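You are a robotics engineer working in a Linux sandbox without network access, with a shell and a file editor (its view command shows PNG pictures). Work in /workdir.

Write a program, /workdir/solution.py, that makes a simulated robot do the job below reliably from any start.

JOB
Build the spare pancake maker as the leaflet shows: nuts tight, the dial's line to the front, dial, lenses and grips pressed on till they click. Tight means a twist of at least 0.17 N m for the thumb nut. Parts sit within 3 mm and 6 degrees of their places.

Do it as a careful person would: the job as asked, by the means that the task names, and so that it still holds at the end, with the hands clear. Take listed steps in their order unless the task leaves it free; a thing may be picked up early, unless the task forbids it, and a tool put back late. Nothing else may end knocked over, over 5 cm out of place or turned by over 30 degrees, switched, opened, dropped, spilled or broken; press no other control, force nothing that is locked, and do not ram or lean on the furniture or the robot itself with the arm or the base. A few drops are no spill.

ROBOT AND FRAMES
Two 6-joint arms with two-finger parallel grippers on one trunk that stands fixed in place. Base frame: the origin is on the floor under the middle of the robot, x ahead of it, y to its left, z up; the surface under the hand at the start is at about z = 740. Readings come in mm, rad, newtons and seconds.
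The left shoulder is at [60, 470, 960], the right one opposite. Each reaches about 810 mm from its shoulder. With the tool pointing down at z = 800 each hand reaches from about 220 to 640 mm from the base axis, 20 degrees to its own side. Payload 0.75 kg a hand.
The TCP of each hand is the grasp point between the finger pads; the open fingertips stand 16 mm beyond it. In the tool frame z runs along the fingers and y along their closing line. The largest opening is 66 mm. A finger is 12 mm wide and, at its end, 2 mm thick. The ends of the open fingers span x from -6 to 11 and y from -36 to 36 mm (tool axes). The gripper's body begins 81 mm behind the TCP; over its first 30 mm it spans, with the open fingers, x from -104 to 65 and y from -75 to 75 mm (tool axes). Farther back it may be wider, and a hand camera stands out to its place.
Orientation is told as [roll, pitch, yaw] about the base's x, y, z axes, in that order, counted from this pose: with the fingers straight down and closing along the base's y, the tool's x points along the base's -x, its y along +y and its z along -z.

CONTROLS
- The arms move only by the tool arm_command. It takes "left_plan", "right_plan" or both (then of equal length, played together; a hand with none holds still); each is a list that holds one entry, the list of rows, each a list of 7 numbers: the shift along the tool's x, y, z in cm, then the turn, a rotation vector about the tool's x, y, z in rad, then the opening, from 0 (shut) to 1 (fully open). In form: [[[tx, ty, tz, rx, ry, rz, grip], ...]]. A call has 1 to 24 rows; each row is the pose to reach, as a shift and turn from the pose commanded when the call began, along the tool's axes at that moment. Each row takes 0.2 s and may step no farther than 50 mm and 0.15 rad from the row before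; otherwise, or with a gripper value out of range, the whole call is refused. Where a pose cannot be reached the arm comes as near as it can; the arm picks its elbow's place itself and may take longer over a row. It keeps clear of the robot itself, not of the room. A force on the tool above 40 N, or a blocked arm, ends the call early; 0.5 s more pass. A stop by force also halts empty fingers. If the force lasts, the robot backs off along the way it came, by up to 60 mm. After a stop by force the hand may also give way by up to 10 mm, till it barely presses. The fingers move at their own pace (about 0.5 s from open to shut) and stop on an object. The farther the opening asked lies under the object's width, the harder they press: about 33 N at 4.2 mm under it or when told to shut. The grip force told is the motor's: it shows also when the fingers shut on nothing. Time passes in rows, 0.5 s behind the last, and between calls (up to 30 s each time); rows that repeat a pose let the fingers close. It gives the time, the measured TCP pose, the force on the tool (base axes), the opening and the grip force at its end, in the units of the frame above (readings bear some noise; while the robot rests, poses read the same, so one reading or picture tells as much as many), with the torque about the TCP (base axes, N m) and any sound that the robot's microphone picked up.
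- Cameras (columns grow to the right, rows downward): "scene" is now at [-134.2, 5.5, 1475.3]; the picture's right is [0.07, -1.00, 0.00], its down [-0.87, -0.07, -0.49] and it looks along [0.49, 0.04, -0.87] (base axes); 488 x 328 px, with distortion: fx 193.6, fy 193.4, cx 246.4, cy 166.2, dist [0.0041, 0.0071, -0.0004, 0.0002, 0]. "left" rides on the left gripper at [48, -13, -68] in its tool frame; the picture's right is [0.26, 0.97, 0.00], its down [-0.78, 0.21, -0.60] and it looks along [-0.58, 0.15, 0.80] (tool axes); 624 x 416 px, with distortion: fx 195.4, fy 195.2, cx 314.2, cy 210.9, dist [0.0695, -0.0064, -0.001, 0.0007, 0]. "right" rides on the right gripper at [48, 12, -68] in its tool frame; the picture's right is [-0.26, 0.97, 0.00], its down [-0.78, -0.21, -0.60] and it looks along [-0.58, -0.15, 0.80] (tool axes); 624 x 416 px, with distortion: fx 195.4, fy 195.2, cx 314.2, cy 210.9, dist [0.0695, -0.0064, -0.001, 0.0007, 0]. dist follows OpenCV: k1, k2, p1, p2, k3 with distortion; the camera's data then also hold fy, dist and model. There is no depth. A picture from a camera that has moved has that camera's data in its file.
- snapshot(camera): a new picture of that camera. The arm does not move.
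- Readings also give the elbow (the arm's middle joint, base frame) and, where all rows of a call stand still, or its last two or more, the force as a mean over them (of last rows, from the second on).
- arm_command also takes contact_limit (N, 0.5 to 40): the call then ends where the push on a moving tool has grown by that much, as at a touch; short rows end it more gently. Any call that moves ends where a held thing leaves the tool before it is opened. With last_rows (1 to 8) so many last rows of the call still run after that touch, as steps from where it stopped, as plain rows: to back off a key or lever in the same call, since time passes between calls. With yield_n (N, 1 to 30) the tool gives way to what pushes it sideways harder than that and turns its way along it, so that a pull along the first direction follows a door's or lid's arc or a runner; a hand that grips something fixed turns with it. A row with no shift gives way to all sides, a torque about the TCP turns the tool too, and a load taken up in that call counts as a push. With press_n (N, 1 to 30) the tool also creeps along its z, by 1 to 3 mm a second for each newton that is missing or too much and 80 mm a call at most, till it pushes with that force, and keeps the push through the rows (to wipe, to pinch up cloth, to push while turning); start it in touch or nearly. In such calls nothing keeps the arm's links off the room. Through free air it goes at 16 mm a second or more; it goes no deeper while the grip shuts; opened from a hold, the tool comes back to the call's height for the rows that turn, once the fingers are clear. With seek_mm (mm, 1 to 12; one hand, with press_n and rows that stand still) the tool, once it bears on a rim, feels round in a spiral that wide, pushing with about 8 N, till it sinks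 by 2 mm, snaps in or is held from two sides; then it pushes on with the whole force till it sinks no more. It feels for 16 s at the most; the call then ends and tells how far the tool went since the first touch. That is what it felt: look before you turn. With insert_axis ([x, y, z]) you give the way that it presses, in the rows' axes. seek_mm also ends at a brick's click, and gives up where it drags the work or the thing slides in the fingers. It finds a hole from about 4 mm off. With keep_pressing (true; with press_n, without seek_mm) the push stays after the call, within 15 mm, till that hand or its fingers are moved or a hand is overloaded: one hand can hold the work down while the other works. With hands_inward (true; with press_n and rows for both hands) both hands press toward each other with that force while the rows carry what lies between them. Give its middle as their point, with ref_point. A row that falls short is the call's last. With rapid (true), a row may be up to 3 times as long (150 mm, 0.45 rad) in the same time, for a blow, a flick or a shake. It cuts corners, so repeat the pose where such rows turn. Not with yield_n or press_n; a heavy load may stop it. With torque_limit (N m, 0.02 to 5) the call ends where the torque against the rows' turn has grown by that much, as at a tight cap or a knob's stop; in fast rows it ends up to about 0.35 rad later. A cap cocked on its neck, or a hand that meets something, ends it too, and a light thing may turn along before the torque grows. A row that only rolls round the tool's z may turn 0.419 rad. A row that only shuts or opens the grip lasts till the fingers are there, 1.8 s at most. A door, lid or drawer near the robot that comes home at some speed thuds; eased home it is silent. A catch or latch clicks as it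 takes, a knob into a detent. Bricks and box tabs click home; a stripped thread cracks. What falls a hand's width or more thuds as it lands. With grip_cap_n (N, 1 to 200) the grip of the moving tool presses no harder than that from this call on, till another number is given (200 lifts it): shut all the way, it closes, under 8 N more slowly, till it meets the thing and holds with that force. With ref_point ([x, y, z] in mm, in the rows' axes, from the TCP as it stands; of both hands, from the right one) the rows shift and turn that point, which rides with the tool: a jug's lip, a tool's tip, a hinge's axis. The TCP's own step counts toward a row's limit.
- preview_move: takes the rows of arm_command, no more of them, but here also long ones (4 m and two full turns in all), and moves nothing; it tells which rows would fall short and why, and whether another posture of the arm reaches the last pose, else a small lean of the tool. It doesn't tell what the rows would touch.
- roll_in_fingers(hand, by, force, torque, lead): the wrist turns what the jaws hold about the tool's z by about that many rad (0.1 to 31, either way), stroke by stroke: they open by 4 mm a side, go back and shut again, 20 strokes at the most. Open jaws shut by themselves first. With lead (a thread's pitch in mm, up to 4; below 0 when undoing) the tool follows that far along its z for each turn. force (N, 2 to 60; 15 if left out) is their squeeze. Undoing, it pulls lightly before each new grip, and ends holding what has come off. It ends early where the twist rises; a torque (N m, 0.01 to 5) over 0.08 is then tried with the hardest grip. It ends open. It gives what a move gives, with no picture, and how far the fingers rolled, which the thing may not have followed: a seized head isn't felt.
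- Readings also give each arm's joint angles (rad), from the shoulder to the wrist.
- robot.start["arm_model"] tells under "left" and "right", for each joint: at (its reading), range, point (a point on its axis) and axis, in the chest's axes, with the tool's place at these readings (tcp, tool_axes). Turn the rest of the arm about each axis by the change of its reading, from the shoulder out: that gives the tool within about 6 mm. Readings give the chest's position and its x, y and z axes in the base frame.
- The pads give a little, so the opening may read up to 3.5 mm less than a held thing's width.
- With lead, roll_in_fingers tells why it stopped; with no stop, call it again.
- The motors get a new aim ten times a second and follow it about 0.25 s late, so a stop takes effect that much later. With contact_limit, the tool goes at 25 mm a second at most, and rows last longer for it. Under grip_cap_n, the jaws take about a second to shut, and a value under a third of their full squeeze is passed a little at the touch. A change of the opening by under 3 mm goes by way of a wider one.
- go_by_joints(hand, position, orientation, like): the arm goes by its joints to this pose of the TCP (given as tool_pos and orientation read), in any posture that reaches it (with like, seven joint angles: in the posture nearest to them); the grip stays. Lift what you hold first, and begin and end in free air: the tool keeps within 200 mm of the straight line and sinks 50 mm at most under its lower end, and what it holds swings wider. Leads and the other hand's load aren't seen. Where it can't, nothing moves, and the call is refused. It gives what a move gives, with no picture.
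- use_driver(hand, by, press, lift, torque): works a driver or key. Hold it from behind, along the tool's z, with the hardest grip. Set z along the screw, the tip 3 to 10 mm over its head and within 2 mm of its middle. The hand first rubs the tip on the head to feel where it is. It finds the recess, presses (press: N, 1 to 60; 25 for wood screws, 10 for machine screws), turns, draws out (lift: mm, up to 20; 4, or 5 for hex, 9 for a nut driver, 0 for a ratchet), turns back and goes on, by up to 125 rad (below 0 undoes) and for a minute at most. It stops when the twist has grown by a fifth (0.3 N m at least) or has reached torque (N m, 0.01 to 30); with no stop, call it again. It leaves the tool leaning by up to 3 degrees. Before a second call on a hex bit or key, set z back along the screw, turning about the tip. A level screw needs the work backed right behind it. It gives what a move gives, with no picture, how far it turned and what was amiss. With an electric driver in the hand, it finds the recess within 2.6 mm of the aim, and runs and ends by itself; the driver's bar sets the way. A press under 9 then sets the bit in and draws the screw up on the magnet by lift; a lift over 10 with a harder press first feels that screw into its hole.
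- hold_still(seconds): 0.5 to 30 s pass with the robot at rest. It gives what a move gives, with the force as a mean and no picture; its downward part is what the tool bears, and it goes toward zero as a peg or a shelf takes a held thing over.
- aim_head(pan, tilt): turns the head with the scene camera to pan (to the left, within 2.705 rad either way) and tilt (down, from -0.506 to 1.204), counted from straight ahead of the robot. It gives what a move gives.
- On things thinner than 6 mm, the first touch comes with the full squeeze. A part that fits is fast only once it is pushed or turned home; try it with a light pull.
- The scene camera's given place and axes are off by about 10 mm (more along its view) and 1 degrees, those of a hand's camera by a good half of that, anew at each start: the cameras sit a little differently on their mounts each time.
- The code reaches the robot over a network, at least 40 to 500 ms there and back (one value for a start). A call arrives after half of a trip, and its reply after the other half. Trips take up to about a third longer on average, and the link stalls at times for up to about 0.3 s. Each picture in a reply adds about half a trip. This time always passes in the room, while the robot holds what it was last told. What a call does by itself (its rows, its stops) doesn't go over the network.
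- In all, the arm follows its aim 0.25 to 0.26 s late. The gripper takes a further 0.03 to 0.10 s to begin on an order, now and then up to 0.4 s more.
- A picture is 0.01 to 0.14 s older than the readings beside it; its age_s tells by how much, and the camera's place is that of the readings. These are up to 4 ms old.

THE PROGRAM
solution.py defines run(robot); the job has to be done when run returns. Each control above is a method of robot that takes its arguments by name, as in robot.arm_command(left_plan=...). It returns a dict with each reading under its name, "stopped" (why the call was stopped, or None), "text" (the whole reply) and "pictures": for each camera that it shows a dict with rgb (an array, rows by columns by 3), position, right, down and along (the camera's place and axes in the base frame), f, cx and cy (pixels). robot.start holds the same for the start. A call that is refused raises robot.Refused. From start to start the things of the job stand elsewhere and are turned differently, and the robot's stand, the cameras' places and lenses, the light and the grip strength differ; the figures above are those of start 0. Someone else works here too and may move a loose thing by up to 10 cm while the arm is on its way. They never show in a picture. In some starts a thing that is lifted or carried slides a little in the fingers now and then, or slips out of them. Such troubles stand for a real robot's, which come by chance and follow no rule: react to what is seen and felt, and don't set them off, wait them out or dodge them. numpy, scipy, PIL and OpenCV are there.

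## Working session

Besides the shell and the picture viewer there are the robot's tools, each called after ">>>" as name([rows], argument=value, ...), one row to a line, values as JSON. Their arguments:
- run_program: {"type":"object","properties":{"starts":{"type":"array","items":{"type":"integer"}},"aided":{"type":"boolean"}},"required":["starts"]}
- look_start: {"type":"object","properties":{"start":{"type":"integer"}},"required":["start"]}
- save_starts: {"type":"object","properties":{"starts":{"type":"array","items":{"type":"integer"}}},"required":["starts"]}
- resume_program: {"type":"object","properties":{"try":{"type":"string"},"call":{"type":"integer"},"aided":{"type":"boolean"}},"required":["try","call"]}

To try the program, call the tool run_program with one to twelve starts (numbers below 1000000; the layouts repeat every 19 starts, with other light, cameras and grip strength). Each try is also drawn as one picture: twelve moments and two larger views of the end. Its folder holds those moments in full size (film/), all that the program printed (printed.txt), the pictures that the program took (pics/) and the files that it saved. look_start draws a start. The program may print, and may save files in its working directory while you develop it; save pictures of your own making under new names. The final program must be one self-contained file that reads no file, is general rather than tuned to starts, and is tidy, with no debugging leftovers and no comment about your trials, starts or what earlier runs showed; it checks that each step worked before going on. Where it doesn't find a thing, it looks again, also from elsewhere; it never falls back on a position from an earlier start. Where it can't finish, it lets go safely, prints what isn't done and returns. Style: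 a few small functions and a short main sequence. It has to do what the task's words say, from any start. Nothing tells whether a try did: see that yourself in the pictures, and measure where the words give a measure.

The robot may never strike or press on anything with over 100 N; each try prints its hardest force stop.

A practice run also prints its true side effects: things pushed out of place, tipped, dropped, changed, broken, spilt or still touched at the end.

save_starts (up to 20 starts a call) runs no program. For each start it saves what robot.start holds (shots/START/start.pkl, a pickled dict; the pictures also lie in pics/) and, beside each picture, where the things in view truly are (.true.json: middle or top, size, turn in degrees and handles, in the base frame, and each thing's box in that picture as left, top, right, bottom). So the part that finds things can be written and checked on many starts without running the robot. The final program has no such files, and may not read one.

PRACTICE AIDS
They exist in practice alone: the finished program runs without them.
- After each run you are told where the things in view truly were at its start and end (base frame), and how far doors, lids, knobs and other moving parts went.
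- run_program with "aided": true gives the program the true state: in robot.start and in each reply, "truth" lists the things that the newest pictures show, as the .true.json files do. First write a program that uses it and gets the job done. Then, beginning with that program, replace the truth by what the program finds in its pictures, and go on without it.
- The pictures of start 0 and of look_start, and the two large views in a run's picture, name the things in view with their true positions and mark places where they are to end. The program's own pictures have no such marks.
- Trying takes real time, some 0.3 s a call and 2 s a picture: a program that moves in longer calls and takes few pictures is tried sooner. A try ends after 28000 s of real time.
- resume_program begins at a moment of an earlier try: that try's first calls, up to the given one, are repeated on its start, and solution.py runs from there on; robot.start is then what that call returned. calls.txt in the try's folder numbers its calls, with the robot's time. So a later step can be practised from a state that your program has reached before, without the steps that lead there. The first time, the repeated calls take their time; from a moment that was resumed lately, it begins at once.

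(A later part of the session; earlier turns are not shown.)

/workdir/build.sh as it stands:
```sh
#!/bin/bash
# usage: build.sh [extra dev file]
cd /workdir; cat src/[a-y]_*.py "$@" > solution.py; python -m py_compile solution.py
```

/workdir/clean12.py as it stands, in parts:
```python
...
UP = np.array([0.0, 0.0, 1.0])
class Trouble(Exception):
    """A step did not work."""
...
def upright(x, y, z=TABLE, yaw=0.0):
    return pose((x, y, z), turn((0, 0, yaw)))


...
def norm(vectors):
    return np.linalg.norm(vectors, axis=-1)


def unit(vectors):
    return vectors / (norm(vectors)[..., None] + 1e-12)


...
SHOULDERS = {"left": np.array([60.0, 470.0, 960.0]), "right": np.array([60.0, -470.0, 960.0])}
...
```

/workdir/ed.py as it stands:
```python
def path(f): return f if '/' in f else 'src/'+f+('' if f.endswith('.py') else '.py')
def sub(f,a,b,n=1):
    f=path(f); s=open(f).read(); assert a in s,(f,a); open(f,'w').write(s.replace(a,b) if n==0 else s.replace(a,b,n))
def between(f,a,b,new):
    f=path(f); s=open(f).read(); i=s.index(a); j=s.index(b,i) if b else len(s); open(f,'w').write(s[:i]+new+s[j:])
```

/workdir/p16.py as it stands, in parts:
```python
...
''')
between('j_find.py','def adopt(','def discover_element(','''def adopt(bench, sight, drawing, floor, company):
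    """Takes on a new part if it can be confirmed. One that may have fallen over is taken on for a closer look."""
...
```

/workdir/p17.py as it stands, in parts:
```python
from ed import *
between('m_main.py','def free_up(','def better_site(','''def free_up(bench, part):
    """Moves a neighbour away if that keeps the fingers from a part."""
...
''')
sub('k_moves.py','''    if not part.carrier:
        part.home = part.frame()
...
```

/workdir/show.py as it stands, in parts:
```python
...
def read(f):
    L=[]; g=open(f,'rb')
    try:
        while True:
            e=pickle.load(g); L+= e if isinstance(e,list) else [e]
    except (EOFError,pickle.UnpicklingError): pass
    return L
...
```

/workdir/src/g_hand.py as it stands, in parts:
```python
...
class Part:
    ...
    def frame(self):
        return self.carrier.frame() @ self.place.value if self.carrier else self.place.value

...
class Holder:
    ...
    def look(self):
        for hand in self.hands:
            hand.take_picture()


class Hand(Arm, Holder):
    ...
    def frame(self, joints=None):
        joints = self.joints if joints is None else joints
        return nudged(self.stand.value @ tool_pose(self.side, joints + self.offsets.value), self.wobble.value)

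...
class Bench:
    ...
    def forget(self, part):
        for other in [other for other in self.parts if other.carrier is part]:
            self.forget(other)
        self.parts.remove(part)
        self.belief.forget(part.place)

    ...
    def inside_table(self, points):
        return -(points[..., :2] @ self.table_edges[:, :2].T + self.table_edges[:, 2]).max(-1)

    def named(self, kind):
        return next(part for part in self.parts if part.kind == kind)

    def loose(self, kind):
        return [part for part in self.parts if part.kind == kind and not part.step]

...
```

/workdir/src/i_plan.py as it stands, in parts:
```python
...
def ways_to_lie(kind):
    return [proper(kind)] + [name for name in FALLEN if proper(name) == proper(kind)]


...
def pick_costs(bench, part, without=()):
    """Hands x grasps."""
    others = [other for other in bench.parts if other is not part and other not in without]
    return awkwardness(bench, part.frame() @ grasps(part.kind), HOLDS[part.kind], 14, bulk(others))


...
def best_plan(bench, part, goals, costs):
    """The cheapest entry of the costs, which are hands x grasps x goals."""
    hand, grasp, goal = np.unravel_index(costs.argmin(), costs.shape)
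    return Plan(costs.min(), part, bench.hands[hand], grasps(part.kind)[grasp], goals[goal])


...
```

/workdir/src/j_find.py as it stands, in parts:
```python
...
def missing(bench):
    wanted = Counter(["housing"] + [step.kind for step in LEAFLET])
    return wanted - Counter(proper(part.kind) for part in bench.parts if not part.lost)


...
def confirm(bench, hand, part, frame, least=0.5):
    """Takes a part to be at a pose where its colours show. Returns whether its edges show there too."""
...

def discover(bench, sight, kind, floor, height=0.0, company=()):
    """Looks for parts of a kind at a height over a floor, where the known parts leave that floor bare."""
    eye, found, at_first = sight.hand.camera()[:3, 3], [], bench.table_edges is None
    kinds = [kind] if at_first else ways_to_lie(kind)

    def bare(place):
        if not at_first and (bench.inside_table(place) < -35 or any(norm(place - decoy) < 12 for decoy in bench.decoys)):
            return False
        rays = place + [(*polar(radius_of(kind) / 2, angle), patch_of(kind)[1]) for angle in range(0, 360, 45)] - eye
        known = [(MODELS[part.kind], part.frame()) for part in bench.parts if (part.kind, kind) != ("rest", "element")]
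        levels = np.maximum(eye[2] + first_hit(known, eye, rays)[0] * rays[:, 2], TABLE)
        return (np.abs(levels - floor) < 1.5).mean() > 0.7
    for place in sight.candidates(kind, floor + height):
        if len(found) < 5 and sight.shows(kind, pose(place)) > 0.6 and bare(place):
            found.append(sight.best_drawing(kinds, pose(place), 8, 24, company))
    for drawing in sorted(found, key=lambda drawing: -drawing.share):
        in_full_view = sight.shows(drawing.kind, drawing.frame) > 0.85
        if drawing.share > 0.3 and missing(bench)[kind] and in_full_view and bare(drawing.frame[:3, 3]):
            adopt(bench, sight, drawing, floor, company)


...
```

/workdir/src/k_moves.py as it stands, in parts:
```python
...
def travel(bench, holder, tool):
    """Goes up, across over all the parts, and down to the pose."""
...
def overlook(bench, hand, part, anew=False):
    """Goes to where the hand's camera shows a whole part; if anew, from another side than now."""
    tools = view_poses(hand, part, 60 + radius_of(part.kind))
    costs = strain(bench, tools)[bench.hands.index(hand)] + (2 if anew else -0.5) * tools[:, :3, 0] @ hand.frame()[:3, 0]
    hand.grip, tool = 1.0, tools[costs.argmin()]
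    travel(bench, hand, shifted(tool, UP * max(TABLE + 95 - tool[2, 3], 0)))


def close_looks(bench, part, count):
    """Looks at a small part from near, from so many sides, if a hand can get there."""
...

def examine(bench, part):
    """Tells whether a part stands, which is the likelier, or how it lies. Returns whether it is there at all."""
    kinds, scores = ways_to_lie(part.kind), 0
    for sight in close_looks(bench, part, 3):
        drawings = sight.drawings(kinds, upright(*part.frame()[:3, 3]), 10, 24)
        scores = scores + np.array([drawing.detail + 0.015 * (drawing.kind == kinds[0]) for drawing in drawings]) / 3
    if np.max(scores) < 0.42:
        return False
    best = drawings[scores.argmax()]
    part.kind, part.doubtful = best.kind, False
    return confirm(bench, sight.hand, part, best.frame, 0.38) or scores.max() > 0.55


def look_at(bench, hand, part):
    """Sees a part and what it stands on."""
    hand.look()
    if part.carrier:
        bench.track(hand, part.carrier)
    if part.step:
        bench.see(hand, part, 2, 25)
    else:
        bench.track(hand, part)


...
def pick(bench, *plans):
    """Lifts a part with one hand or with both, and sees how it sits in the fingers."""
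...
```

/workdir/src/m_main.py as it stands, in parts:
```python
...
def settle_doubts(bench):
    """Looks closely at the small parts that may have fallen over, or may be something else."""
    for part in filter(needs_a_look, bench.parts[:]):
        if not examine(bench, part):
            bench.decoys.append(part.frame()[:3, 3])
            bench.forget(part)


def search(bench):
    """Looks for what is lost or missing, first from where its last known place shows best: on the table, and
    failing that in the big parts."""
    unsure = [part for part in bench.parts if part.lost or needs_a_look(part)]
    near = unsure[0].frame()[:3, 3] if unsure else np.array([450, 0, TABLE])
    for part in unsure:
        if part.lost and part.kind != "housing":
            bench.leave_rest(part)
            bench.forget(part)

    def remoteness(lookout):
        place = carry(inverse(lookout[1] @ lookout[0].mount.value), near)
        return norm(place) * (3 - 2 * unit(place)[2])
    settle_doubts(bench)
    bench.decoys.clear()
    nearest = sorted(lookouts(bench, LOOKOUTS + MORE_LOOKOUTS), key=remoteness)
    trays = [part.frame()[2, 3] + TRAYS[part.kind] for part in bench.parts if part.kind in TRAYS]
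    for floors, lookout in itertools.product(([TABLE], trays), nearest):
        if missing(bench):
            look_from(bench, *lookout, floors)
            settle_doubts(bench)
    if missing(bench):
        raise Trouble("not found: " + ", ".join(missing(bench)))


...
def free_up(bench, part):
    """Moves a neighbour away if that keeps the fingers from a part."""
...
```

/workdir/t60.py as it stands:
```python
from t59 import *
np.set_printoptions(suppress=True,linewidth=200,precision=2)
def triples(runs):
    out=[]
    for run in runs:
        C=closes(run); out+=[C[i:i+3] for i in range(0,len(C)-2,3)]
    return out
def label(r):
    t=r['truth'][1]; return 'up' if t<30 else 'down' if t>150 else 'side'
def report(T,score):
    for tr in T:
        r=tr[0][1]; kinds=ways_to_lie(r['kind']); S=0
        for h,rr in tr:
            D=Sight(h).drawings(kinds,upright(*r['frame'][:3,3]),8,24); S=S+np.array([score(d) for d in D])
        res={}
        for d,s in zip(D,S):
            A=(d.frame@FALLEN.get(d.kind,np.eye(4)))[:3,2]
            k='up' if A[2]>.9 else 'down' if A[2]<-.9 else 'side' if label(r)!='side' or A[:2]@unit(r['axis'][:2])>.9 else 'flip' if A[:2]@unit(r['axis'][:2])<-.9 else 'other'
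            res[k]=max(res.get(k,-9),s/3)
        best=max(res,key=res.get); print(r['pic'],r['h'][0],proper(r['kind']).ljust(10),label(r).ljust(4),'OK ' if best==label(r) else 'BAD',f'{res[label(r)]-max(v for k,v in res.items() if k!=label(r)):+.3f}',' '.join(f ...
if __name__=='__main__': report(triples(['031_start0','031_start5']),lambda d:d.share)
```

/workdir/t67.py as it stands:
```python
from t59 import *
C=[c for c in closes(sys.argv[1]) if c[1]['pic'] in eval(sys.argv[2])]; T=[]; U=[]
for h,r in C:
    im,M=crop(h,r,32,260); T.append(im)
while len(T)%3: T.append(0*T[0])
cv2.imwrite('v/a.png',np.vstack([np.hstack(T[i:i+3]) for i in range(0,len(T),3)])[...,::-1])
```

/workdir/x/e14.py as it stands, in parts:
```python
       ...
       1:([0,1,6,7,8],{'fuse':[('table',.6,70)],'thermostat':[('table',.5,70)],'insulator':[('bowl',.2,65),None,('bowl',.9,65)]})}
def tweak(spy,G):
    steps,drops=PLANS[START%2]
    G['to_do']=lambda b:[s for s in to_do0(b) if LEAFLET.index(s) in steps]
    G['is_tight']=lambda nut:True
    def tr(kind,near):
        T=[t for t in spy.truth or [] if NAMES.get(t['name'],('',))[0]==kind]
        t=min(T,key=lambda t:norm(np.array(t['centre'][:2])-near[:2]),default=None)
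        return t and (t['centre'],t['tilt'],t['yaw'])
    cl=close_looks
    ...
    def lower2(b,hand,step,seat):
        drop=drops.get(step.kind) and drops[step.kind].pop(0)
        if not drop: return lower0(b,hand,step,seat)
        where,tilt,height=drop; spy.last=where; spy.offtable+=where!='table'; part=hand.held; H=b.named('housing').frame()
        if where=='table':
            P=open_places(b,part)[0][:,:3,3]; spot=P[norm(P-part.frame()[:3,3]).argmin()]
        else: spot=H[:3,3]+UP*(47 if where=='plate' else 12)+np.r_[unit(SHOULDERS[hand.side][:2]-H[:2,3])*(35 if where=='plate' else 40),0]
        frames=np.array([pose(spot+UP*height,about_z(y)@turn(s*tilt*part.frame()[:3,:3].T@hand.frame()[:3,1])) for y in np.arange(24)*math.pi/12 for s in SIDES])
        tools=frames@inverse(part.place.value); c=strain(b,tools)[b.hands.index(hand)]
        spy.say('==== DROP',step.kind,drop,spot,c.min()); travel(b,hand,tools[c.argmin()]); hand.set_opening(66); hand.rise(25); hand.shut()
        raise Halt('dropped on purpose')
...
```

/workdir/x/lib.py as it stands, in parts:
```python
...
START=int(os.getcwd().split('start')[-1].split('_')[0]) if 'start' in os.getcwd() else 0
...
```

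```bash
cd /workdir; export OMP_NUM_THREADS=1; cat > p18.py <<'EOF'
from ed import *
between('k_moves.py','def examine(','def look_at(','''def examine(bench, part):
    """Tells whether a part stands, which is the likelier, or how it lies. It is lost unless it is made out."""
    kinds, scores, part.lost, part.doubtful = ways_to_lie(part.kind), 0, True, False
    for sight in close_looks(bench, part, 3):
        drawings = sight.drawings(kinds, upright(*part.frame()[:3, 3]), 10, 24)
        scores = scores + np.array([drawing.detail + 0.015 * (drawing.kind == kinds[0]) for drawing in drawings]) / 3
    if np.max(scores) > 0.42:
        best = drawings[scores.argmax()]
        part.kind = best.kind
        confirm(bench, sight.hand, part, best.frame, 0.38)


''')
sub('k_moves.py','''        hand.grip, tool = 1.0, tools[costs.argmin()]
        travel(bench, hand, tool)
        hand.look()
''','''        hand.grip, tool = 1.0, tools[costs.argmin()]
        with contextlib.suppress(Halt):
            travel(bench, hand, tool)
        hand.look()
''')
sub('m_main.py','''        if not examine(bench, part):
            bench.decoys.append(part.frame()[:3, 3])
            bench.forget(part)
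''','''        place = part.frame()[:3, 3]
        examine(bench, part)
        if part.lost:
            bench.decoys.append(place)
            bench.forget(part)
''')
sub('m_main.py','''    bench.decoys.clear()
''','')
sub('m_main.py','''    if missing(bench):
        raise Trouble("not found''','''    if missing(bench):
        bench.decoys.clear()
        raise Trouble("not found''')
sub('j_find.py','''        if not at_first and (bench.inside_table(place) < -35 or any(norm(place - decoy) < 12 for decoy in bench.decoys)):
            return False
''','''        if not at_first and ruled_out(bench, place):
            return False
''')
sub('j_find.py','''def discover(bench''','''def ruled_out(bench, place):
    """Whether a place is off the table, of which the far end is not known, or has been looked at closely in vain."""
    off_the_table = bench.inside_table(np.minimum(place[:2], (560, math.inf))) < 0 or place[0] > 675
    return off_the_table or any(norm(place - decoy) < 12 for decoy in bench.decoys)


def discover(bench''')
EOF
python p18.py; awk '/== fit_part \(.plate/{c++} c>=2 && c<=4' runs/033_start58/trace.txt | grep -E "== |  at |TAP|settle|TROUBLE|see plate|FINAL|in hand|  < " | cut -c1-200 | sed -n 1,75p
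```

```text
[294 p76 580s] == fit_part ('plate', 'left', 7.3, ([ 426.6, -193.6, 739.8]), '->', ([ 0., 0., 42.]), 'lean', 21) ('plate', 'right', 1.9, ([ 426.6, -193.6, 739.8]), '->', ([ 0., 0., 42.]), 'lean', 0)
[298 p77 594s] see plate ok q=0.80 chi=3 [-0.6 -1.5 0.2] [-0. -0.2 -0.3]
[300 p77 597s] settle 2 [ 11. 0.8 -29.5] -> [-1.4 1.1 0.3] [ 0.4 0.3 -0. ] bias [-1.7 -3.1 1.3 -0.1 -4.7 0.6]
[301 p78 597s] see plate ok q=0.78 chi=1 [-0.5 -0.7 0. ] [-0. 0. 0.]
[301 p78 597s] settle 0 [-0.9 0.9 -1.9] -> [-0.9 0.9 -1.9] [0.4 0.3 0. ] bias [-1.7 -3.1 1.3 -0.1 -4.7 0.6]
[302 p78 600s] settle 0 [-0.3 -0.1 -0.3] -> [-0.3 -0.1 -0.3] [-0.1 0. 0.1] bias [-1.7 -3.3 1.8 -0.1 -5.3 0.3]
[306 p79 608s] see plate ok q=0.72 chi=3 [ 2.3 1.5 -0.2] [-0.2 -0. -0.1]
[307 p79 610s] settle 1 [ -0.5 -1.3 -32.1] -> [-0.4 -1.7 -0.7] [-0.1 0. -0.3] bias [-1.7 -4.1 4.6 -1.8 -0.1 0.9]
[308 p80 610s] see plate ok q=0.71 chi=1 [0.4 0.7 0.2] [-0.1 -0. -0. ]
[308 p80 610s] settle 0 [-0.6 -2.1 -2.5] -> [-0.6 -2.1 -2.5] [-0. -0. -0.3] bias [-1.7 -4.1 4.6 -1.8 -0.1 0.9]
[312 p80 617s] settle 3 [-0.5 1.9 -0. ] -> [ 0.3 -0.4 -0.1] [-0.3 -0.3 0.3] bias [-0.8 -4.8 5.8 2.3 -1.2 -4.5]
[316 p82 621s] see plate ok q=0.73 chi=1 [-0.8 -0.1 0. ] [-0.3 0.1 -0. ]
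[316 p82 621s] see plate ok q=0.67 chi=0 [ 0.3 -0.1 -0.1] [ 0. -0. 0.]
[316 p82 621s] in hand [-0.4 -0. -0.3 -0.1 0. -0. ] 11.4
[316 p82 621s] in hand [-0.5 -0.3 -2. -0.5 0.7 0. ] 11.3
[320 p84 633s] see plate ok q=0.70 chi=4 [-2.8 -0.5 0.8] [-0. 0.3 0.2]
[320 p84 633s] see plate ok q=0.68 chi=1 [ 0.4 0.2 -0.6] [-0.1 0.2 0.1]
[322 p84 639s] settle 2 [ -1.5 3. -23.8] -> [-0.7 -0.2 0.2] [-0. -0. 0.3] bias [-0.9 -4.6 2.2 5.5 1.1 0.7] [-0.4 2.3 -0.6 -2.6 -1.2 -0.2]
[324 p86 639s] see plate ok q=0.66 chi=0 [-0.5 -0.1 0.1] [-0.1 0.1 0. ]
[324 p86 639s] see plate ok q=0.69 chi=0 [ 0.1 0.1 -0.1] [ 0.1 -0. 0. ]
[326 p86 644s] settle 2 [-0.7 -0.4 -0.2] -> [-0.2 0.8 -0.5] [0.2 0.2 0.1] bias [-0.9 -4.7 2.2 5.7 -0.6 1.3] [-0.4 2.3 -0.6 -1.6 -0. 0.2]
[327 p86 646s] TAP [0. 0.4 3.9]
[330 p86 652s] TAP [ 0.1 -0.1 0.1]
[335 p88 656s] see plate ok q=0.64 chi=1 [0.2 0.1 0.3] [-1. 0.4 -0. ]
[335 p88 656s] see plate ok q=0.68 chi=3 [ 0.2 -0.3 0. ] [0.2 0.2 0.1]
[335 p88 656s] !!!! TROUBLE the plate does not sit right ['work', 'advance', 'fit_part']
[335 p88 656s] == fit_part ('plate', 'left', 1.5, ([378.2, 112. , 784.8]), '->', ([ 0., 0., 42.]), 'lean', 0) ('plate', 'right', 2.2, ([378.2, 112. , 784.8]), '->', ([ 0., 0., 42.]), 'lean', 0)
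[339 p89 668s] see plate ok q=0.61 chi=3 [ 0.3 0.1 -0. ] [ 0. -0. -0.1]
[340 p89 671s] settle 1 [ -0.9 1.9 -35.1] -> [-1.1 -0.4 -1.6] [-0.2 0.1 0.1] bias [-0.9 -3.9 6.3 -1.7 -4.5 -0.2]
[341 p90 671s] see plate ok q=0.57 chi=1 [ 0.2 -0. -0.3] [-0. -0.1 0. ]
[342 p90 673s] settle 1 [-0.9 -0.3 -3.8] -> [ 0.6 -0.7 -0.4] [-0.1 0.1 0.2] bias [-0.9 -2.2 4.1 -2.4 -3.9 -1. ]
[347 p90 681s] settle 4 [ 1.6 -1.1 0.8] -> [-0.2 1. -0.1] [ 0.3 0.2 -0.1] bias [-0.9 -2.3 3.3 0.5 -2.1 -0.9]
[351 p91 690s] see plate ok q=0.63 chi=8 [-0.7 0. -1.3] [-0.3 0. -0.6]
[352 p91 693s] settle 1 [ 2.9 -3. -34.8] -> [-0.2 0.1 1.3] [-0.1 0.3 -0.1] bias [-1.8 -1.3 2. 2.4 4.4 -1.2]
[353 p92 693s] see plate ok q=0.60 chi=13 [ 0.2 -0.5 -1.1] [-0.2 0. -0.1]
[353 p92 693s] settle 0 [-0.3 0.2 -1.2] -> [-0.3 0.2 -1.2] [ 0.1 0.4 -0.1] bias [-1.8 -1.3 2. 2.4 4.4 -1.2]
[354 p92 696s] settle 0 [-0.5 0.4 -0.4] -> [-0.5 0.4 -0.4] [ 0.3 -0.2 0.1] bias [-1.2 -3.2 5.8 2. -0.2 -1.7]
[358 p94 700s] see plate ok q=0.75 chi=12 [-0.1 1.3 -0.1] [-0. 0.1 1.3]
[358 p94 700s] see plate ok q=0.82 chi=4 [ 0.9 -0.1 -0.5] [ 0.2 -0.1 -0.1]
[358 p94 700s] in hand [-0.9 0.2 0.7 -0.1 -0.2 0.6] 11.4
[358 p94 700s] in hand [ 1. -1.9 -0.5 -0.1 0.2 1.2] 11.3
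[361 p96 704s] see plate ok q=0.74 chi=0 [-0.2 0.1 -0. ] [-0. -0. 0.1]
[361 p96 704s] see plate ok q=0.82 chi=0 [-0. -0.1 -0.1] [ 0.1 -0.1 -0. ]
[363 p96 710s] settle 2 [ 0.7 2. -22.5] -> [0.9 0.4 0.4] [-0.3 -0.2 0.1] bias [-0.5 -6.1 2.3 -0.5 -0.8 -1.5] [ 0.5 -4.4 9.1 1.2 -0.8 -1. ]
[365 p98 710s] see plate ok q=0.67 chi=0 [-0.2 0.2 -0.2] [0. 0. 0.1]
[365 p98 710s] see plate ok q=0.84 chi=0 [ 0.1 -0.1 0. ] [ 0.1 0. -0. ]
[366 p98 714s] settle 1 [ 0.9 0.3 -0. ] -> [ 0.4 0.4 -0.3] [-0.3 -0.1 0.2] bias [ 0.7 -6.1 2.3 -1.1 -1. -1.3] [ 0.5 -4.4 9.1 1. -0.6 -1.6]
[367 p98 716s] TAP [0.6 0.4 3.1]
[371 p98 722s] TAP [ 0.6 -0.1 -0.1]
[376 p100 727s] see plate ok q=0.64 chi=1 [ 0.6 -0.3 -0.6] [ 0.1 -0.6 -0.1]
[376 p100 727s] see plate ok q=0.67 chi=8 [-0.5 0.4 0.3] [-0.1 0.1 0.1]
[376 p100 727s] !!!! TROUBLE the plate does not sit right ['work', 'advance', 'fit_part']
[376 p100 727s] == fit_part ('plate', 'left', 1.5, ([377.6, 109.7, 787.4]), '->', ([ 0., 0., 42.]), 'lean', 0) ('plate', 'right', 3.0, ([377.6, 109.7, 787.4]), '->', ([ 0., 0., 42.]), 'lean', 0)
[381 p101 742s] see plate ok q=0.80 chi=2 [ 0.2 -0.2 -0.2] [0. 0. 0.]
[382 p101 745s] settle 1 [ 0.6 1.1 -35.7] -> [-1.3 -0.8 -1.3] [ 0.1 0. -0.1] bias [-1.7 -3.4 4.8 -0.3 -4.1 -2.1]
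[383 p102 745s] see plate ok q=0.78 chi=1 [-0. -0.3 -0.1] [ 0. -0. -0.]
[384 p102 747s] settle 1 [-1.1 -0.4 -3.3] -> [-0.8 0.6 -2.3] [0.3 0.1 0.3] bias [-1.7 -1.1 4.8 -0.2 -3.2 -4.3]
[389 p102 755s] settle 4 [ 2.5 -1.2 0.3] -> [-0.1 0.1 1.7] [-0.2 -0.1 -0. ] bias [-1.5 -2.6 -1.5 1.1 -1.2 -3.8]
[393 p103 765s] see plate NO q=0.63 chi=34 [-1. -1.6 -2. ] [-0.6 -0. -0.9]
[393 p103 765s] see plate ok q=0.62 chi=13 [-1.1 -1.6 -1.6] [-0.7 0.1 -1. ]
[396 p103 771s] settle 3 [ 2.5 0.8 -34. ] -> [ 0.3 -1.1 -0.3] [-0.1 -0.2 0.1] bias [ 0.3 1.5 -3. 1. 1. 1.2]
[397 p104 771s] see plate ok q=0.67 chi=19 [-0.4 -0.1 -1. ] [-0.4 0. 0.1]
[398 p104 773s] settle 1 [ 0.5 -1.6 -3. ] -> [-0.5 -0.5 -1.5] [0.1 0.3 0.1] bias [ 0.3 1.2 0.4 1.1 -0.4 0.8]
[400 p104 776s] settle 1 [ 0.4 -1. 0.1] -> [-0.2 -0.1 -0. ] [0.2 0.2 0.1] bias [-0.4 -0.1 2.4 1.2 -0.6 -0.9]
[404 p106 780s] see plate ok q=0.83 chi=14 [ 0. 2. -4.2] [-0.5 1.9 0.9]
[404 p106 780s] see plate ok q=0.80 chi=17 [ 0.4 -2.8 1.3] [ 0.2 -0.2 -0.1]
[404 p106 780s] in hand [-1.3 -0.1 -2.3 0.1 1.6 0. ] 11.3
[404 p106 780s] in hand [ 0.2 -1. -2.6 -0.5 1.5 0.7] 11.3
[407 p108 785s] see plate ok q=0.85 chi=1 [-0.5 -0.1 -0.3] [-0.1 0.2 -0. ]
[407 p108 785s] see plate ok q=0.79 chi=2 [0.2 0.2 0. ] [ 0. 0.1 -0.1]
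[409 p108 790s] settle 2 [ 0.3 0.6 -22.2] -> [-0.4 0.3 -0.4] [-0. 0.3 -0. ] bias [-2.1 -3.2 0.3 0.4 -0.9 -3.4] [-0.4 -3.5 5.5 0.9 -1.6 -2.1]
[411 p110 790s] see plate ok q=0.87 chi=1 [-0.4 0.1 -0.2] [0.4 0.1 0. ]
[411 p110 790s] see plate ok q=0.81 chi=0 [ 0.2 0.1 -0. ] [ 0. -0. -0.1]
[412 p110 794s] settle 1 [-1.3 0.6 0.3] -> [ 0.2 -0.5 -0.6] [-0.4 0.2 -0.3] bias [-2.4 -2.2 0. 0.3 -1.8 -3.7] [-0.4 -1.9 5.5 0.4 0.1 -1.8]
[413 p110 796s] TAP [ 0.8 -0.1 2.9]
```

```bash
cd /workdir; export OMP_NUM_THREADS=1; python - <<'EOF'
s=open('x/e14.py').read()
a=s.index('PLANS=');b=s.index('def tweak')
s=s[:a]+'''PLANS={0:([11],{'nut':[('table',1.1,25),('loose',1.1,25),('table',.75,8),('loose',.9,15)]}),
       1:([6,7,8],{'insulator':[('bowl',.2,65),None,('bowl',.9,65)]})}
'''+s[b:]
s=s.replace("""        else: spot=H""","""        elif where=='loose': H=b.named('plate').frame(); spot=H[:3,3]+UP*5+np.r_[unit(SHOULDERS[hand.side][:2]-H[:2,3])*35,0]
        else: spot=H""")
s+='''    if START%2==0:
        def adv(b,steps):
            if not drops['nut']: G['to_do']=lambda b:[]; return
            b.attempts.clear(); k=int(b.named('plate').frame()[1,3]<0); part=min(b.loose('nut'),key=lambda p:pick_costs(b,p)[k].min()-3*(p.carrier is not None))
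            free_up(b,part); c=pick_costs(b,part); c[1-k]+=8
            lower2(b,pick(b,best_plan(b,part,[None],c[...,None])),steps[0],None)
        G['advance']=adv
'''
open('x/e15.py','w').write(s)
EOF
X=/workdir/x/e15.py timeout 300 python mock.py 4 2>&1 | tail -8; ./build.sh x/lib.py x/e15.py
```

```text
Setback: matmul: Input operand 1 does not have enough dimensions (has 0, gufunc core with signature (n?,k),(k,m?)->(n?,m?) requires 1)
Setback: matmul: Input operand 1 does not have enough dimensions (has 0, gufunc core with signature (n?,k),(k,m?)->(n?,m?) requires 1)
Setback: matmul: Input operand 1 does not have enough dimensions (has 0, gufunc core with signature (n?,k),(k,m?)->(n?,m?) requires 1)
Setback: matmul: Input operand 1 does not have enough dimensions (has 0, gufunc core with signature (n?,k),(k,m?)->(n?,m?) requires 1)
Setback: matmul: Input operand 1 does not have enough dimensions (has 0, gufunc core with signature (n?,k),(k,m?)->(n?,m?) requires 1)
Setback: matmul: Input operand 1 does not have enough dimensions (has 0, gufunc core with signature (n?,k),(k,m?)->(n?,m?) requires 1)
CRASH SystemError('too many troubles')
4 [] t 1705 unused [] not in: ['thermostat', 'fuse', 'cover', 'shield', 'insulator', 'insulator', 'insulator', 'element', 'plate', 'dial', 'red lens', 'green lens', 'nut', 'grip', 'nut', 'grip'] nuts [0, 0] cpu 133 MB 177
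```

```bash
cd /workdir; grep -E "TROUBLE|====" mock/m_start4_/trace.txt | head -6 | cut -c1-330
```

```text
[39 p15 74s] !!!! TROUBLE matmul: Input operand 1 does not have enough dimensions (has 0, gufunc core with signature (n?,k),(k,m?)->(n?,m?) requires 1) ['work', 'adv', 'lower', 'at', 'seat_frame']
[65 p23 122s] !!!! TROUBLE matmul: Input operand 1 does not have enough dimensions (has 0, gufunc core with signature (n?,k),(k,m?)->(n?,m?) requires 1) ['work', 'adv', 'lower', 'at', 'seat_frame']
[90 p31 163s] !!!! TROUBLE matmul: Input operand 1 does not have enough dimensions (has 0, gufunc core with signature (n?,k),(k,m?)->(n?,m?) requires 1) ['work', 'adv', 'lower', 'at', 'seat_frame']
[116 p39 208s] !!!! TROUBLE matmul: Input operand 1 does not have enough dimensions (has 0, gufunc core with signature (n?,k),(k,m?)->(n?,m?) requires 1) ['work', 'adv', 'lower', 'at', 'seat_frame']
[143 p47 255s] !!!! TROUBLE matmul: Input operand 1 does not have enough dimensions (has 0, gufunc core with signature (n?,k),(k,m?)->(n?,m?) requires 1) ['work', 'adv', 'lower', 'at', 'seat_frame']
[170 p55 305s] !!!! TROUBLE matmul: Input operand 1 does not have enough dimensions (has 0, gufunc core with signature (n?,k),(k,m?)->(n?,m?) requires 1) ['work', 'adv', 'lower', 'at', 'seat_frame']
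```

```bash
cd /workdir; export OMP_NUM_THREADS=1; sed -i 's/PLANS={0:(\[11\]/PLANS={0:([12]/' x/e15.py; X=/workdir/x/e15.py timeout 100 python mock.py 4 2>&1 | tail -5; grep -E "TROUBLE|====" mock/m_start4_/trace.txt | head -8 | cut -c1-200; ./build.sh x/lib.py x/e15.py
```

```text
now nut (aslant) [ 490.9 -274.5]
Setback: dropped on purpose
now nut [ 475.4 -427.3]
The pancake maker is built.
4 [] t 563 unused [] not in: ['thermostat', 'fuse', 'cover', 'shield', 'insulator', 'insulator', 'insulator', 'element', 'plate', 'dial', 'red lens', 'green lens', 'nut', 'grip', 'nut', 'grip'] nuts [0, 0] cpu 84 MB 194
[39 p15 74s] ==== DROP nut ('table', 1.1, 25) [ 390. -125. 740.] 3.9592903495302116
[44 p15 88s] !!!! TROUBLE dropped on purpose ['work', 'adv']
[92 p31 183s] ==== DROP nut ('loose', 1.1, 25) [ 489.1 -286.3 744.9] 3.9047167461494348
[97 p31 198s] !!!! TROUBLE dropped on purpose ['work', 'adv']
[154 p49 324s] ==== DROP nut ('table', 0.75, 8) [ 390. -125. 740.] 2.748776390007398
[159 p49 337s] !!!! TROUBLE dropped on purpose ['work', 'adv']
[205 p64 431s] ==== DROP nut ('loose', 0.9, 15) [ 489.2 -286. 744.7] 3.20516004787412
[210 p64 444s] !!!! TROUBLE dropped on purpose ['work', 'adv']
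```

>>> run_program(starts=[42,61], aided=true)

```text
start 42: the program ran to its end; ended at 525 s after 171 calls; force stops 1, the hardest at 40 N; side effects: none; picture: runs/034_start42/film.png
truly, at the start (base frame, mm): pancake maker housing middle [506.0, 0.0, 769.0], turned -89.0 degrees; thermostat middle [313.0, 182.0, 760.0], turned -106.0 degrees; heat fuse middle [410.0, 336.0, 748.0], turned -61.0 degrees; control cover middle [306.0, 276.0, 758.0], turned 99.0 degrees; heat shield middle [497.0, 219.0, 752.0], turned -173.0 degrees; insulator middle [358.0, -373.0, 753.0], turned -24.0 degrees; insulator middle [382.0, -186.0, 753.0], turned -178.0 degrees; insulator middle [363.0, -258.0, 753.0], turned 74.0 degrees; heating element middle [537.0, 413.0, 764.0], turned -110.0 degrees; hot plate middle [529.0, -264.0, 755.0], turned -84.0 degrees; heat dial middle [381.0, 289.0, 748.0], turned 71.0 degrees; red lens middle [274.0, 128.0, 748.0], turned -60.0 degrees; green lens middle [346.0, -56.0, 748.0], turned -108.0 degrees; thumb nut middle [297.0, -50.0, 747.0], turned -109.0 degrees; handle grip middle [302.0, -172.0, 757.0], turned 172.0 degrees; thumb nut middle [294.0, -100.0, 747.0], turned -35.0 degrees
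truly, at the end (base frame, mm): pancake maker housing middle [506.0, 0.0, 769.0], turned -89.0 degrees; thermostat middle [313.0, 182.0, 760.0], turned -106.0 degrees; heat fuse middle [410.0, 336.0, 748.0], turned -61.0 degrees; control cover middle [306.0, 276.0, 758.0], turned 99.0 degrees; heat shield middle [497.0, 219.0, 752.0], turned -173.0 degrees; insulator middle [358.0, -373.0, 753.0], turned -24.0 degrees; insulator middle [387.0, -186.0, 753.0], turned -177.0 degrees; insulator middle [363.0, -258.0, 753.0], turned 74.0 degrees; heating element middle [537.0, 413.0, 764.0], turned -110.0 degrees; hot plate middle [537.0, -261.0, 755.0], turned -85.0 degrees; heat dial middle [381.0, 289.0, 748.0], turned 71.0 degrees; red lens middle [274.0, 128.0, 748.0], turned -60.0 degrees; thumb nut middle [405.0, -315.0, 747.0], turned -50.0 degrees; handle grip middle [302.0, -172.0, 757.0], turned 172.0 degrees; thumb nut middle [511.0, -274.0, 752.0], turned 36.0 degrees; handle grip middle [292.0, -282.0, 757.0], turned -104.0 degrees
Setback: an arm halted: stopped in row 24 (right hand): the force on the tool passed its limit at 40 N (the readings are from after the stop); the commanded pose is now the measured one
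Setback: dropped on purpose
Setback: dropped on purpose
Setback: dropped on purpose
The pancake maker is built.

start 61: the program ran to its end; ended at 972 s after 389 calls; force stops 0; side effects: none; picture: runs/034_start61/film.png
truly, at the start (base frame, mm): pancake maker housing middle [506.0, 0.0, 769.0], turned -89.0 degrees; thermostat middle [313.0, 182.0, 760.0], turned -106.0 degrees; heat fuse middle [410.0, 336.0, 748.0], turned -61.0 degrees; control cover middle [306.0, 276.0, 758.0], turned 99.0 degrees; heat shield middle [497.0, 219.0, 752.0], turned -173.0 degrees; insulator middle [358.0, -373.0, 753.0], turned -24.0 degrees; insulator middle [382.0, -186.0, 753.0], turned -178.0 degrees; insulator middle [363.0, -258.0, 753.0], turned 74.0 degrees; heating element middle [537.0, 413.0, 764.0], turned -110.0 degrees; hot plate middle [529.0, -264.0, 755.0], turned -84.0 degrees; heat dial middle [381.0, 289.0, 748.0], turned 71.0 degrees; red lens middle [274.0, 128.0, 748.0], turned -60.0 degrees; green lens middle [346.0, -56.0, 748.0], turned -108.0 degrees; thumb nut middle [297.0, -50.0, 747.0], turned -109.0 degrees; handle grip middle [302.0, -172.0, 757.0], turned 172.0 degrees; thumb nut middle [294.0, -100.0, 747.0], turned -35.0 degrees
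truly, at the end (base frame, mm): pancake maker housing middle [362.0, 79.0, 769.0], turned -139.0 degrees; thermostat middle [407.0, 400.0, 760.0], turned -179.0 degrees; heat fuse middle [410.0, 336.0, 748.0], turned -61.0 degrees; control cover middle [306.0, 276.0, 758.0], turned 99.0 degrees; heat shield middle [382.0, 56.0, 762.0], turned -139.0 degrees; insulator middle [354.0, 25.0, 766.0], turned 71.0 degrees; insulator middle [382.0, -186.0, 753.0], turned -178.0 degrees; insulator middle [412.0, 21.0, 766.0], turned -115.0 degrees; heating element middle [537.0, 413.0, 764.0], turned -110.0 degrees; hot plate middle [529.0, -264.0, 755.0], turned -84.0 degrees; heat dial middle [381.0, 289.0, 748.0], turned 71.0 degrees; red lens middle [427.0, 480.0, 748.0], turned -60.0 degrees; green lens middle [349.0, -118.0, 748.0], turned -108.0 degrees; thumb nut middle [297.0, -50.0, 747.0], turned -109.0 degrees; handle grip middle [302.0, -172.0, 757.0], turned 172.0 degrees; thumb nut middle [294.0, -100.0, 747.0], turned -35.0 degrees
Setback: the green lens is not where it was
Setback: dropped on purpose
Setback: dropped on purpose
CRASH SystemError('too many troubles')
```

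```bash
cd /workdir; for s in 42 61; do echo "--- $s"; grep -E "FINAL|TROUBLE|== |====|found|rejected|EXAMINE|  is |END|truth \[\(|  < |stand_up" runs/034_start$s/trace.txt | cut -c1-230 | tail -n +18 | head -50; done
```

```text
--- 42
[23 p9 104s] found grip [ 282.6 -290.8 740. ] 1 share 0.76 detail 0.82
[23 p9 104s] found grip [ 294.8 -180.8 740. ] 0 share 0.47 detail 0.82
[40 p15 150s] ==== DROP nut ('table', 1.1, 25) [ 390. -125. 740.] 3.9329916779064233
[42 p15 163s] !!!! TROUBLE an arm halted: stopped in row 24 (right hand): the force on the tool passed its limit at 40 N (the readings are from after the stop); the commanded pose is now the measured one ['work', 'adv', 'travel', 
[62 p20 213s] EXAMINE nut [ 288.7 -106.7 740. ] truth ([296.0, -98.0, 747.0], 0, -35.0)
[71 p23 231s] ==== DROP nut ('loose', 1.1, 25) [ 487.5 -291.7 744.6] 3.9409818099971474
[77 p23 253s] !!!! TROUBLE dropped on purpose ['work', 'adv']
[83 p25 270s] found nut (aslant) [ 668.9 -133.6 740. ] -60 share 0.54 detail 0.21
[90 p28 293s] EXAMINE nut (aslant) [ 668.9 -133.6 740. ] truth ([502.0, -280.0, 752.0], 0, 69.0)
[96 p30 310s] found nut [ 491.4 -293.9 744.6] 0 share 0.86 detail 0.93
[104 p33 337s] EXAMINE nut [ 491.4 -293.9 744.6] truth ([502.0, -280.0, 752.0], 0, 69.0)
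[115 p36 360s] ==== DROP nut ('table', 0.75, 8) [ 390. -325. 740.] 2.646109902728497
[120 p36 377s] !!!! TROUBLE dropped on purpose ['work', 'adv']
[124 p37 388s] found nut [ 393.6 -326.1 740. ] 0 share 0.73 detail 0.87
[132 p40 416s] EXAMINE nut [ 393.6 -326.1 740. ] truth ([405.0, -315.0, 747.0], 0, -50.0)
[141 p43 434s] ==== DROP nut ('loose', 0.9, 15) [ 494.2 -288.2 744.5] 3.2119331347106215
[146 p43 449s] !!!! TROUBLE dropped on purpose ['work', 'adv']
[159 p47 486s] found nut [ 500. -287.5 744.5] 0 share 0.86 detail 0.94
[167 p50 512s] EXAMINE nut [ 500. -287.5 744.5] truth ([511.0, -274.0, 752.0], 0, 36.0)
[171 p50 524s] END wall 663 cpu 86
--- 61
[30 p12 96s] == relay ('thermostat', 'left', 5.8, ([316.9, 177.5, 739.9]), '->', ([415., 400., 740.]), 'lean', 0)
[52 p17 152s] == relay ('red lens', 'left', 5.1, ([280.3, 123.8, 740. ]), '->', ([440., 475., 740.]), 'lean', 0)
[71 p22 186s] == relay ('green lens', 'left', 7.4, ([348.6, -61.6, 739.8]), '->', ([590., 300., 740.]), 'lean', 14)
[73 p23 193s] !!!! TROUBLE the green lens is not where it was ['work', 'advance', 'clear_for', 'relay', 'pick', 'grasp', 'reach_round', 'look_at', 'track']
[77 p24 204s] found green lens [ 350.8 -123.3 740. ] 0 share 0.96 detail 0.88
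[85 p27 227s] EXAMINE green lens [ 350.8 -123.3 740. ] truth ([349.0, -118.0, 748.0], 0, -108.0)
[85 p27 227s] == drag ('housing', 'right', 16.8, ([541.9, -8.4, 740.1]), '->', ([385.8, 44.1, 740. ]), 'lean', 7)
[114 p30 290s] == fit_part ('shield', 'left', 1.7, ([505.3, 211.1, 740.3]), '->', ([ 0., 0., 10.]), 'lean', 0)
[139 p36 339s] FINAL shield [-0.1 -0.7 0.2] [ 0. 0. -0.] truth (([ 0.7, -0.8, 10. ]), 0, 0) wall 520 cpu 63
[139 p36 339s] == fit_part ('insulator', 'right', 4.1, ([ 362.3, -264. , 739.9]), '->', ([ 0. , 45. , 12.7]), 'lean', 14)
[151 p39 361s] ==== DROP insulator ('bowl', 0.2, 65) [366.3 14.4 752. ] 1.0422112075869898
[156 p39 377s] !!!! TROUBLE dropped on purpose ['work', 'advance', 'fit_part']
[170 p43 414s] found insulator (on its side) [265.5 123.5 750. ] -60 share 0.34 detail 0.11
[178 p46 438s] EXAMINE insulator (on its side) [265.5 123.5 750. ] truth ([366.0, 22.0, 766.0], 0, -142.0)
[182 p47 450s] found insulator [371.5 16. 752.5] 0 share 0.44 detail 0.63
[192 p50 479s] EXAMINE insulator [371.5 16. 752.5] truth ([366.0, 22.0, 766.0], 0, -142.0)
[192 p50 479s] == fit_part ('insulator', 'left', 3.6, ([369.8, 19. , 752.6]), '->', ([ 0. , 45. , 12.7]), 'lean', 0)
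[224 p56 534s] FINAL insulator [-0.3 0.1 0.1] [ 0. -0. -0.] truth (([ 0.3, 44.6, 13. ]), 24, 0) wall 733 cpu 78
[224 p56 534s] == fit_part ('insulator', 'right', 6.3, ([ 355.4, -379.2, 739.9]), '->', ([-39. , -22.5, 12.7]), 'lean', 28)
[235 p59 554s] ==== DROP insulator ('bowl', 0.9, 65) [366.2 14.4 752. ] 2.238772216939756
[240 p59 568s] !!!! TROUBLE dropped on purpose ['work', 'advance', 'fit_part']
[253 p63 601s] found insulator [358.5 19. 752.5] 0 share 0.40 detail 0.53
[261 p66 624s] EXAMINE insulator [358.5 19. 752.5] truth ([354.0, 25.0, 766.0], 0, 71.0)
[268 p68 644s] found insulator (on its side) [382. -18.5 752.5] 180 share 0.37 detail 0.23
[276 p71 667s] EXAMINE insulator (on its side) [382. -18.5 752.5] truth ([412.0, 21.0, 766.0], 0, -115.0)
[281 p72 680s] found insulator (on its side) [293. 119. 750.] -45 share 0.35 detail 0.16
[289 p75 704s] EXAMINE insulator (on its side) [293. 119. 750.] truth ([354.0, 25.0, 766.0], 0, 71.0)
[302 p79 742s] found insulator (on its side) [287. 151. 750.] -90 share 0.36 detail 0.23
[310 p82 766s] EXAMINE insulator (on its side) [287. 151. 750.] truth ([354.0, 25.0, 766.0], 0, 71.0)
[345 p91 861s] found insulator [332.5 183.5 750. ] 0 share 0.42 detail 0.18
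[353 p94 886s] EXAMINE insulator [332.5 183.5 750. ] truth ([354.0, 25.0, 766.0], 0, 71.0)
[361 p96 905s] found insulator (on its side) [344.5 87. 752.5] -75 share 66.09 detail 0.11
[369 p99 929s] EXAMINE insulator (on its side) [344.5 87. 752.5] truth ([354.0, 25.0, 766.0], 0, 71.0)
[389 p106 972s] !!!! TROUBLE not found: insulator ['work', 'search']
 raise Trouble("not found: " + ", ".join(missing(bench)))
<run_path>.Trouble: not found: insulator
 if len(spy.troubles)>MAXT or sum('not found' in x for x in spy.troubles)>0 and action is work: raise SystemError('too many troubles')
[389 p106 972s] END wall 1250 cpu 124
```

```bash
cd /workdir; export OMP_NUM_THREADS=1; python t67.py 034_start61 "[48,49,50,64,65,66]"; python t65.py 034_start61 034_start42; grep -n -A3 "624s\] EXAMINE" runs/034_start61/trace.txt | cut -c1-200
```

```text
25 green lens up 0.82 +0.024 down | 44 insulator up 0.11 -0.033 side | 48 insulator up 0.52 +0.329 side | 64 insulator up 0.48 +0.274 side | 69 insulator up 0.10 -0.052 side | 73 insulator up 0.11 -0.030 side | 80 insulator up 0.13 -0.017 side | 92 insulator up 0.14 -0.031 side | 97 insulator up 0.05 -0.036 side | 18 nut up 0.71 +0.088 down | 26 nut up 0.27 -0.032 aslant | 31 nut up 0.84 +0.134 down | 38 nut up 0.80 +0.123 down | 48 nut up 0.83 +0.121 down | 
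263:[261 p66 624s] EXAMINE insulator [358.5 19. 752.5] truth ([354.0, 25.0, 766.0], 0, 71.0)
264-[261 p66 624s] see insulator NO q=0.25 chi=23 [-15.2 -5.4 0. ] [ 0. -0. 1.7]
265-[261 p66 624s] is insulator [373.5 5.5 752.5]
266-[261 p66 624s] - park
```

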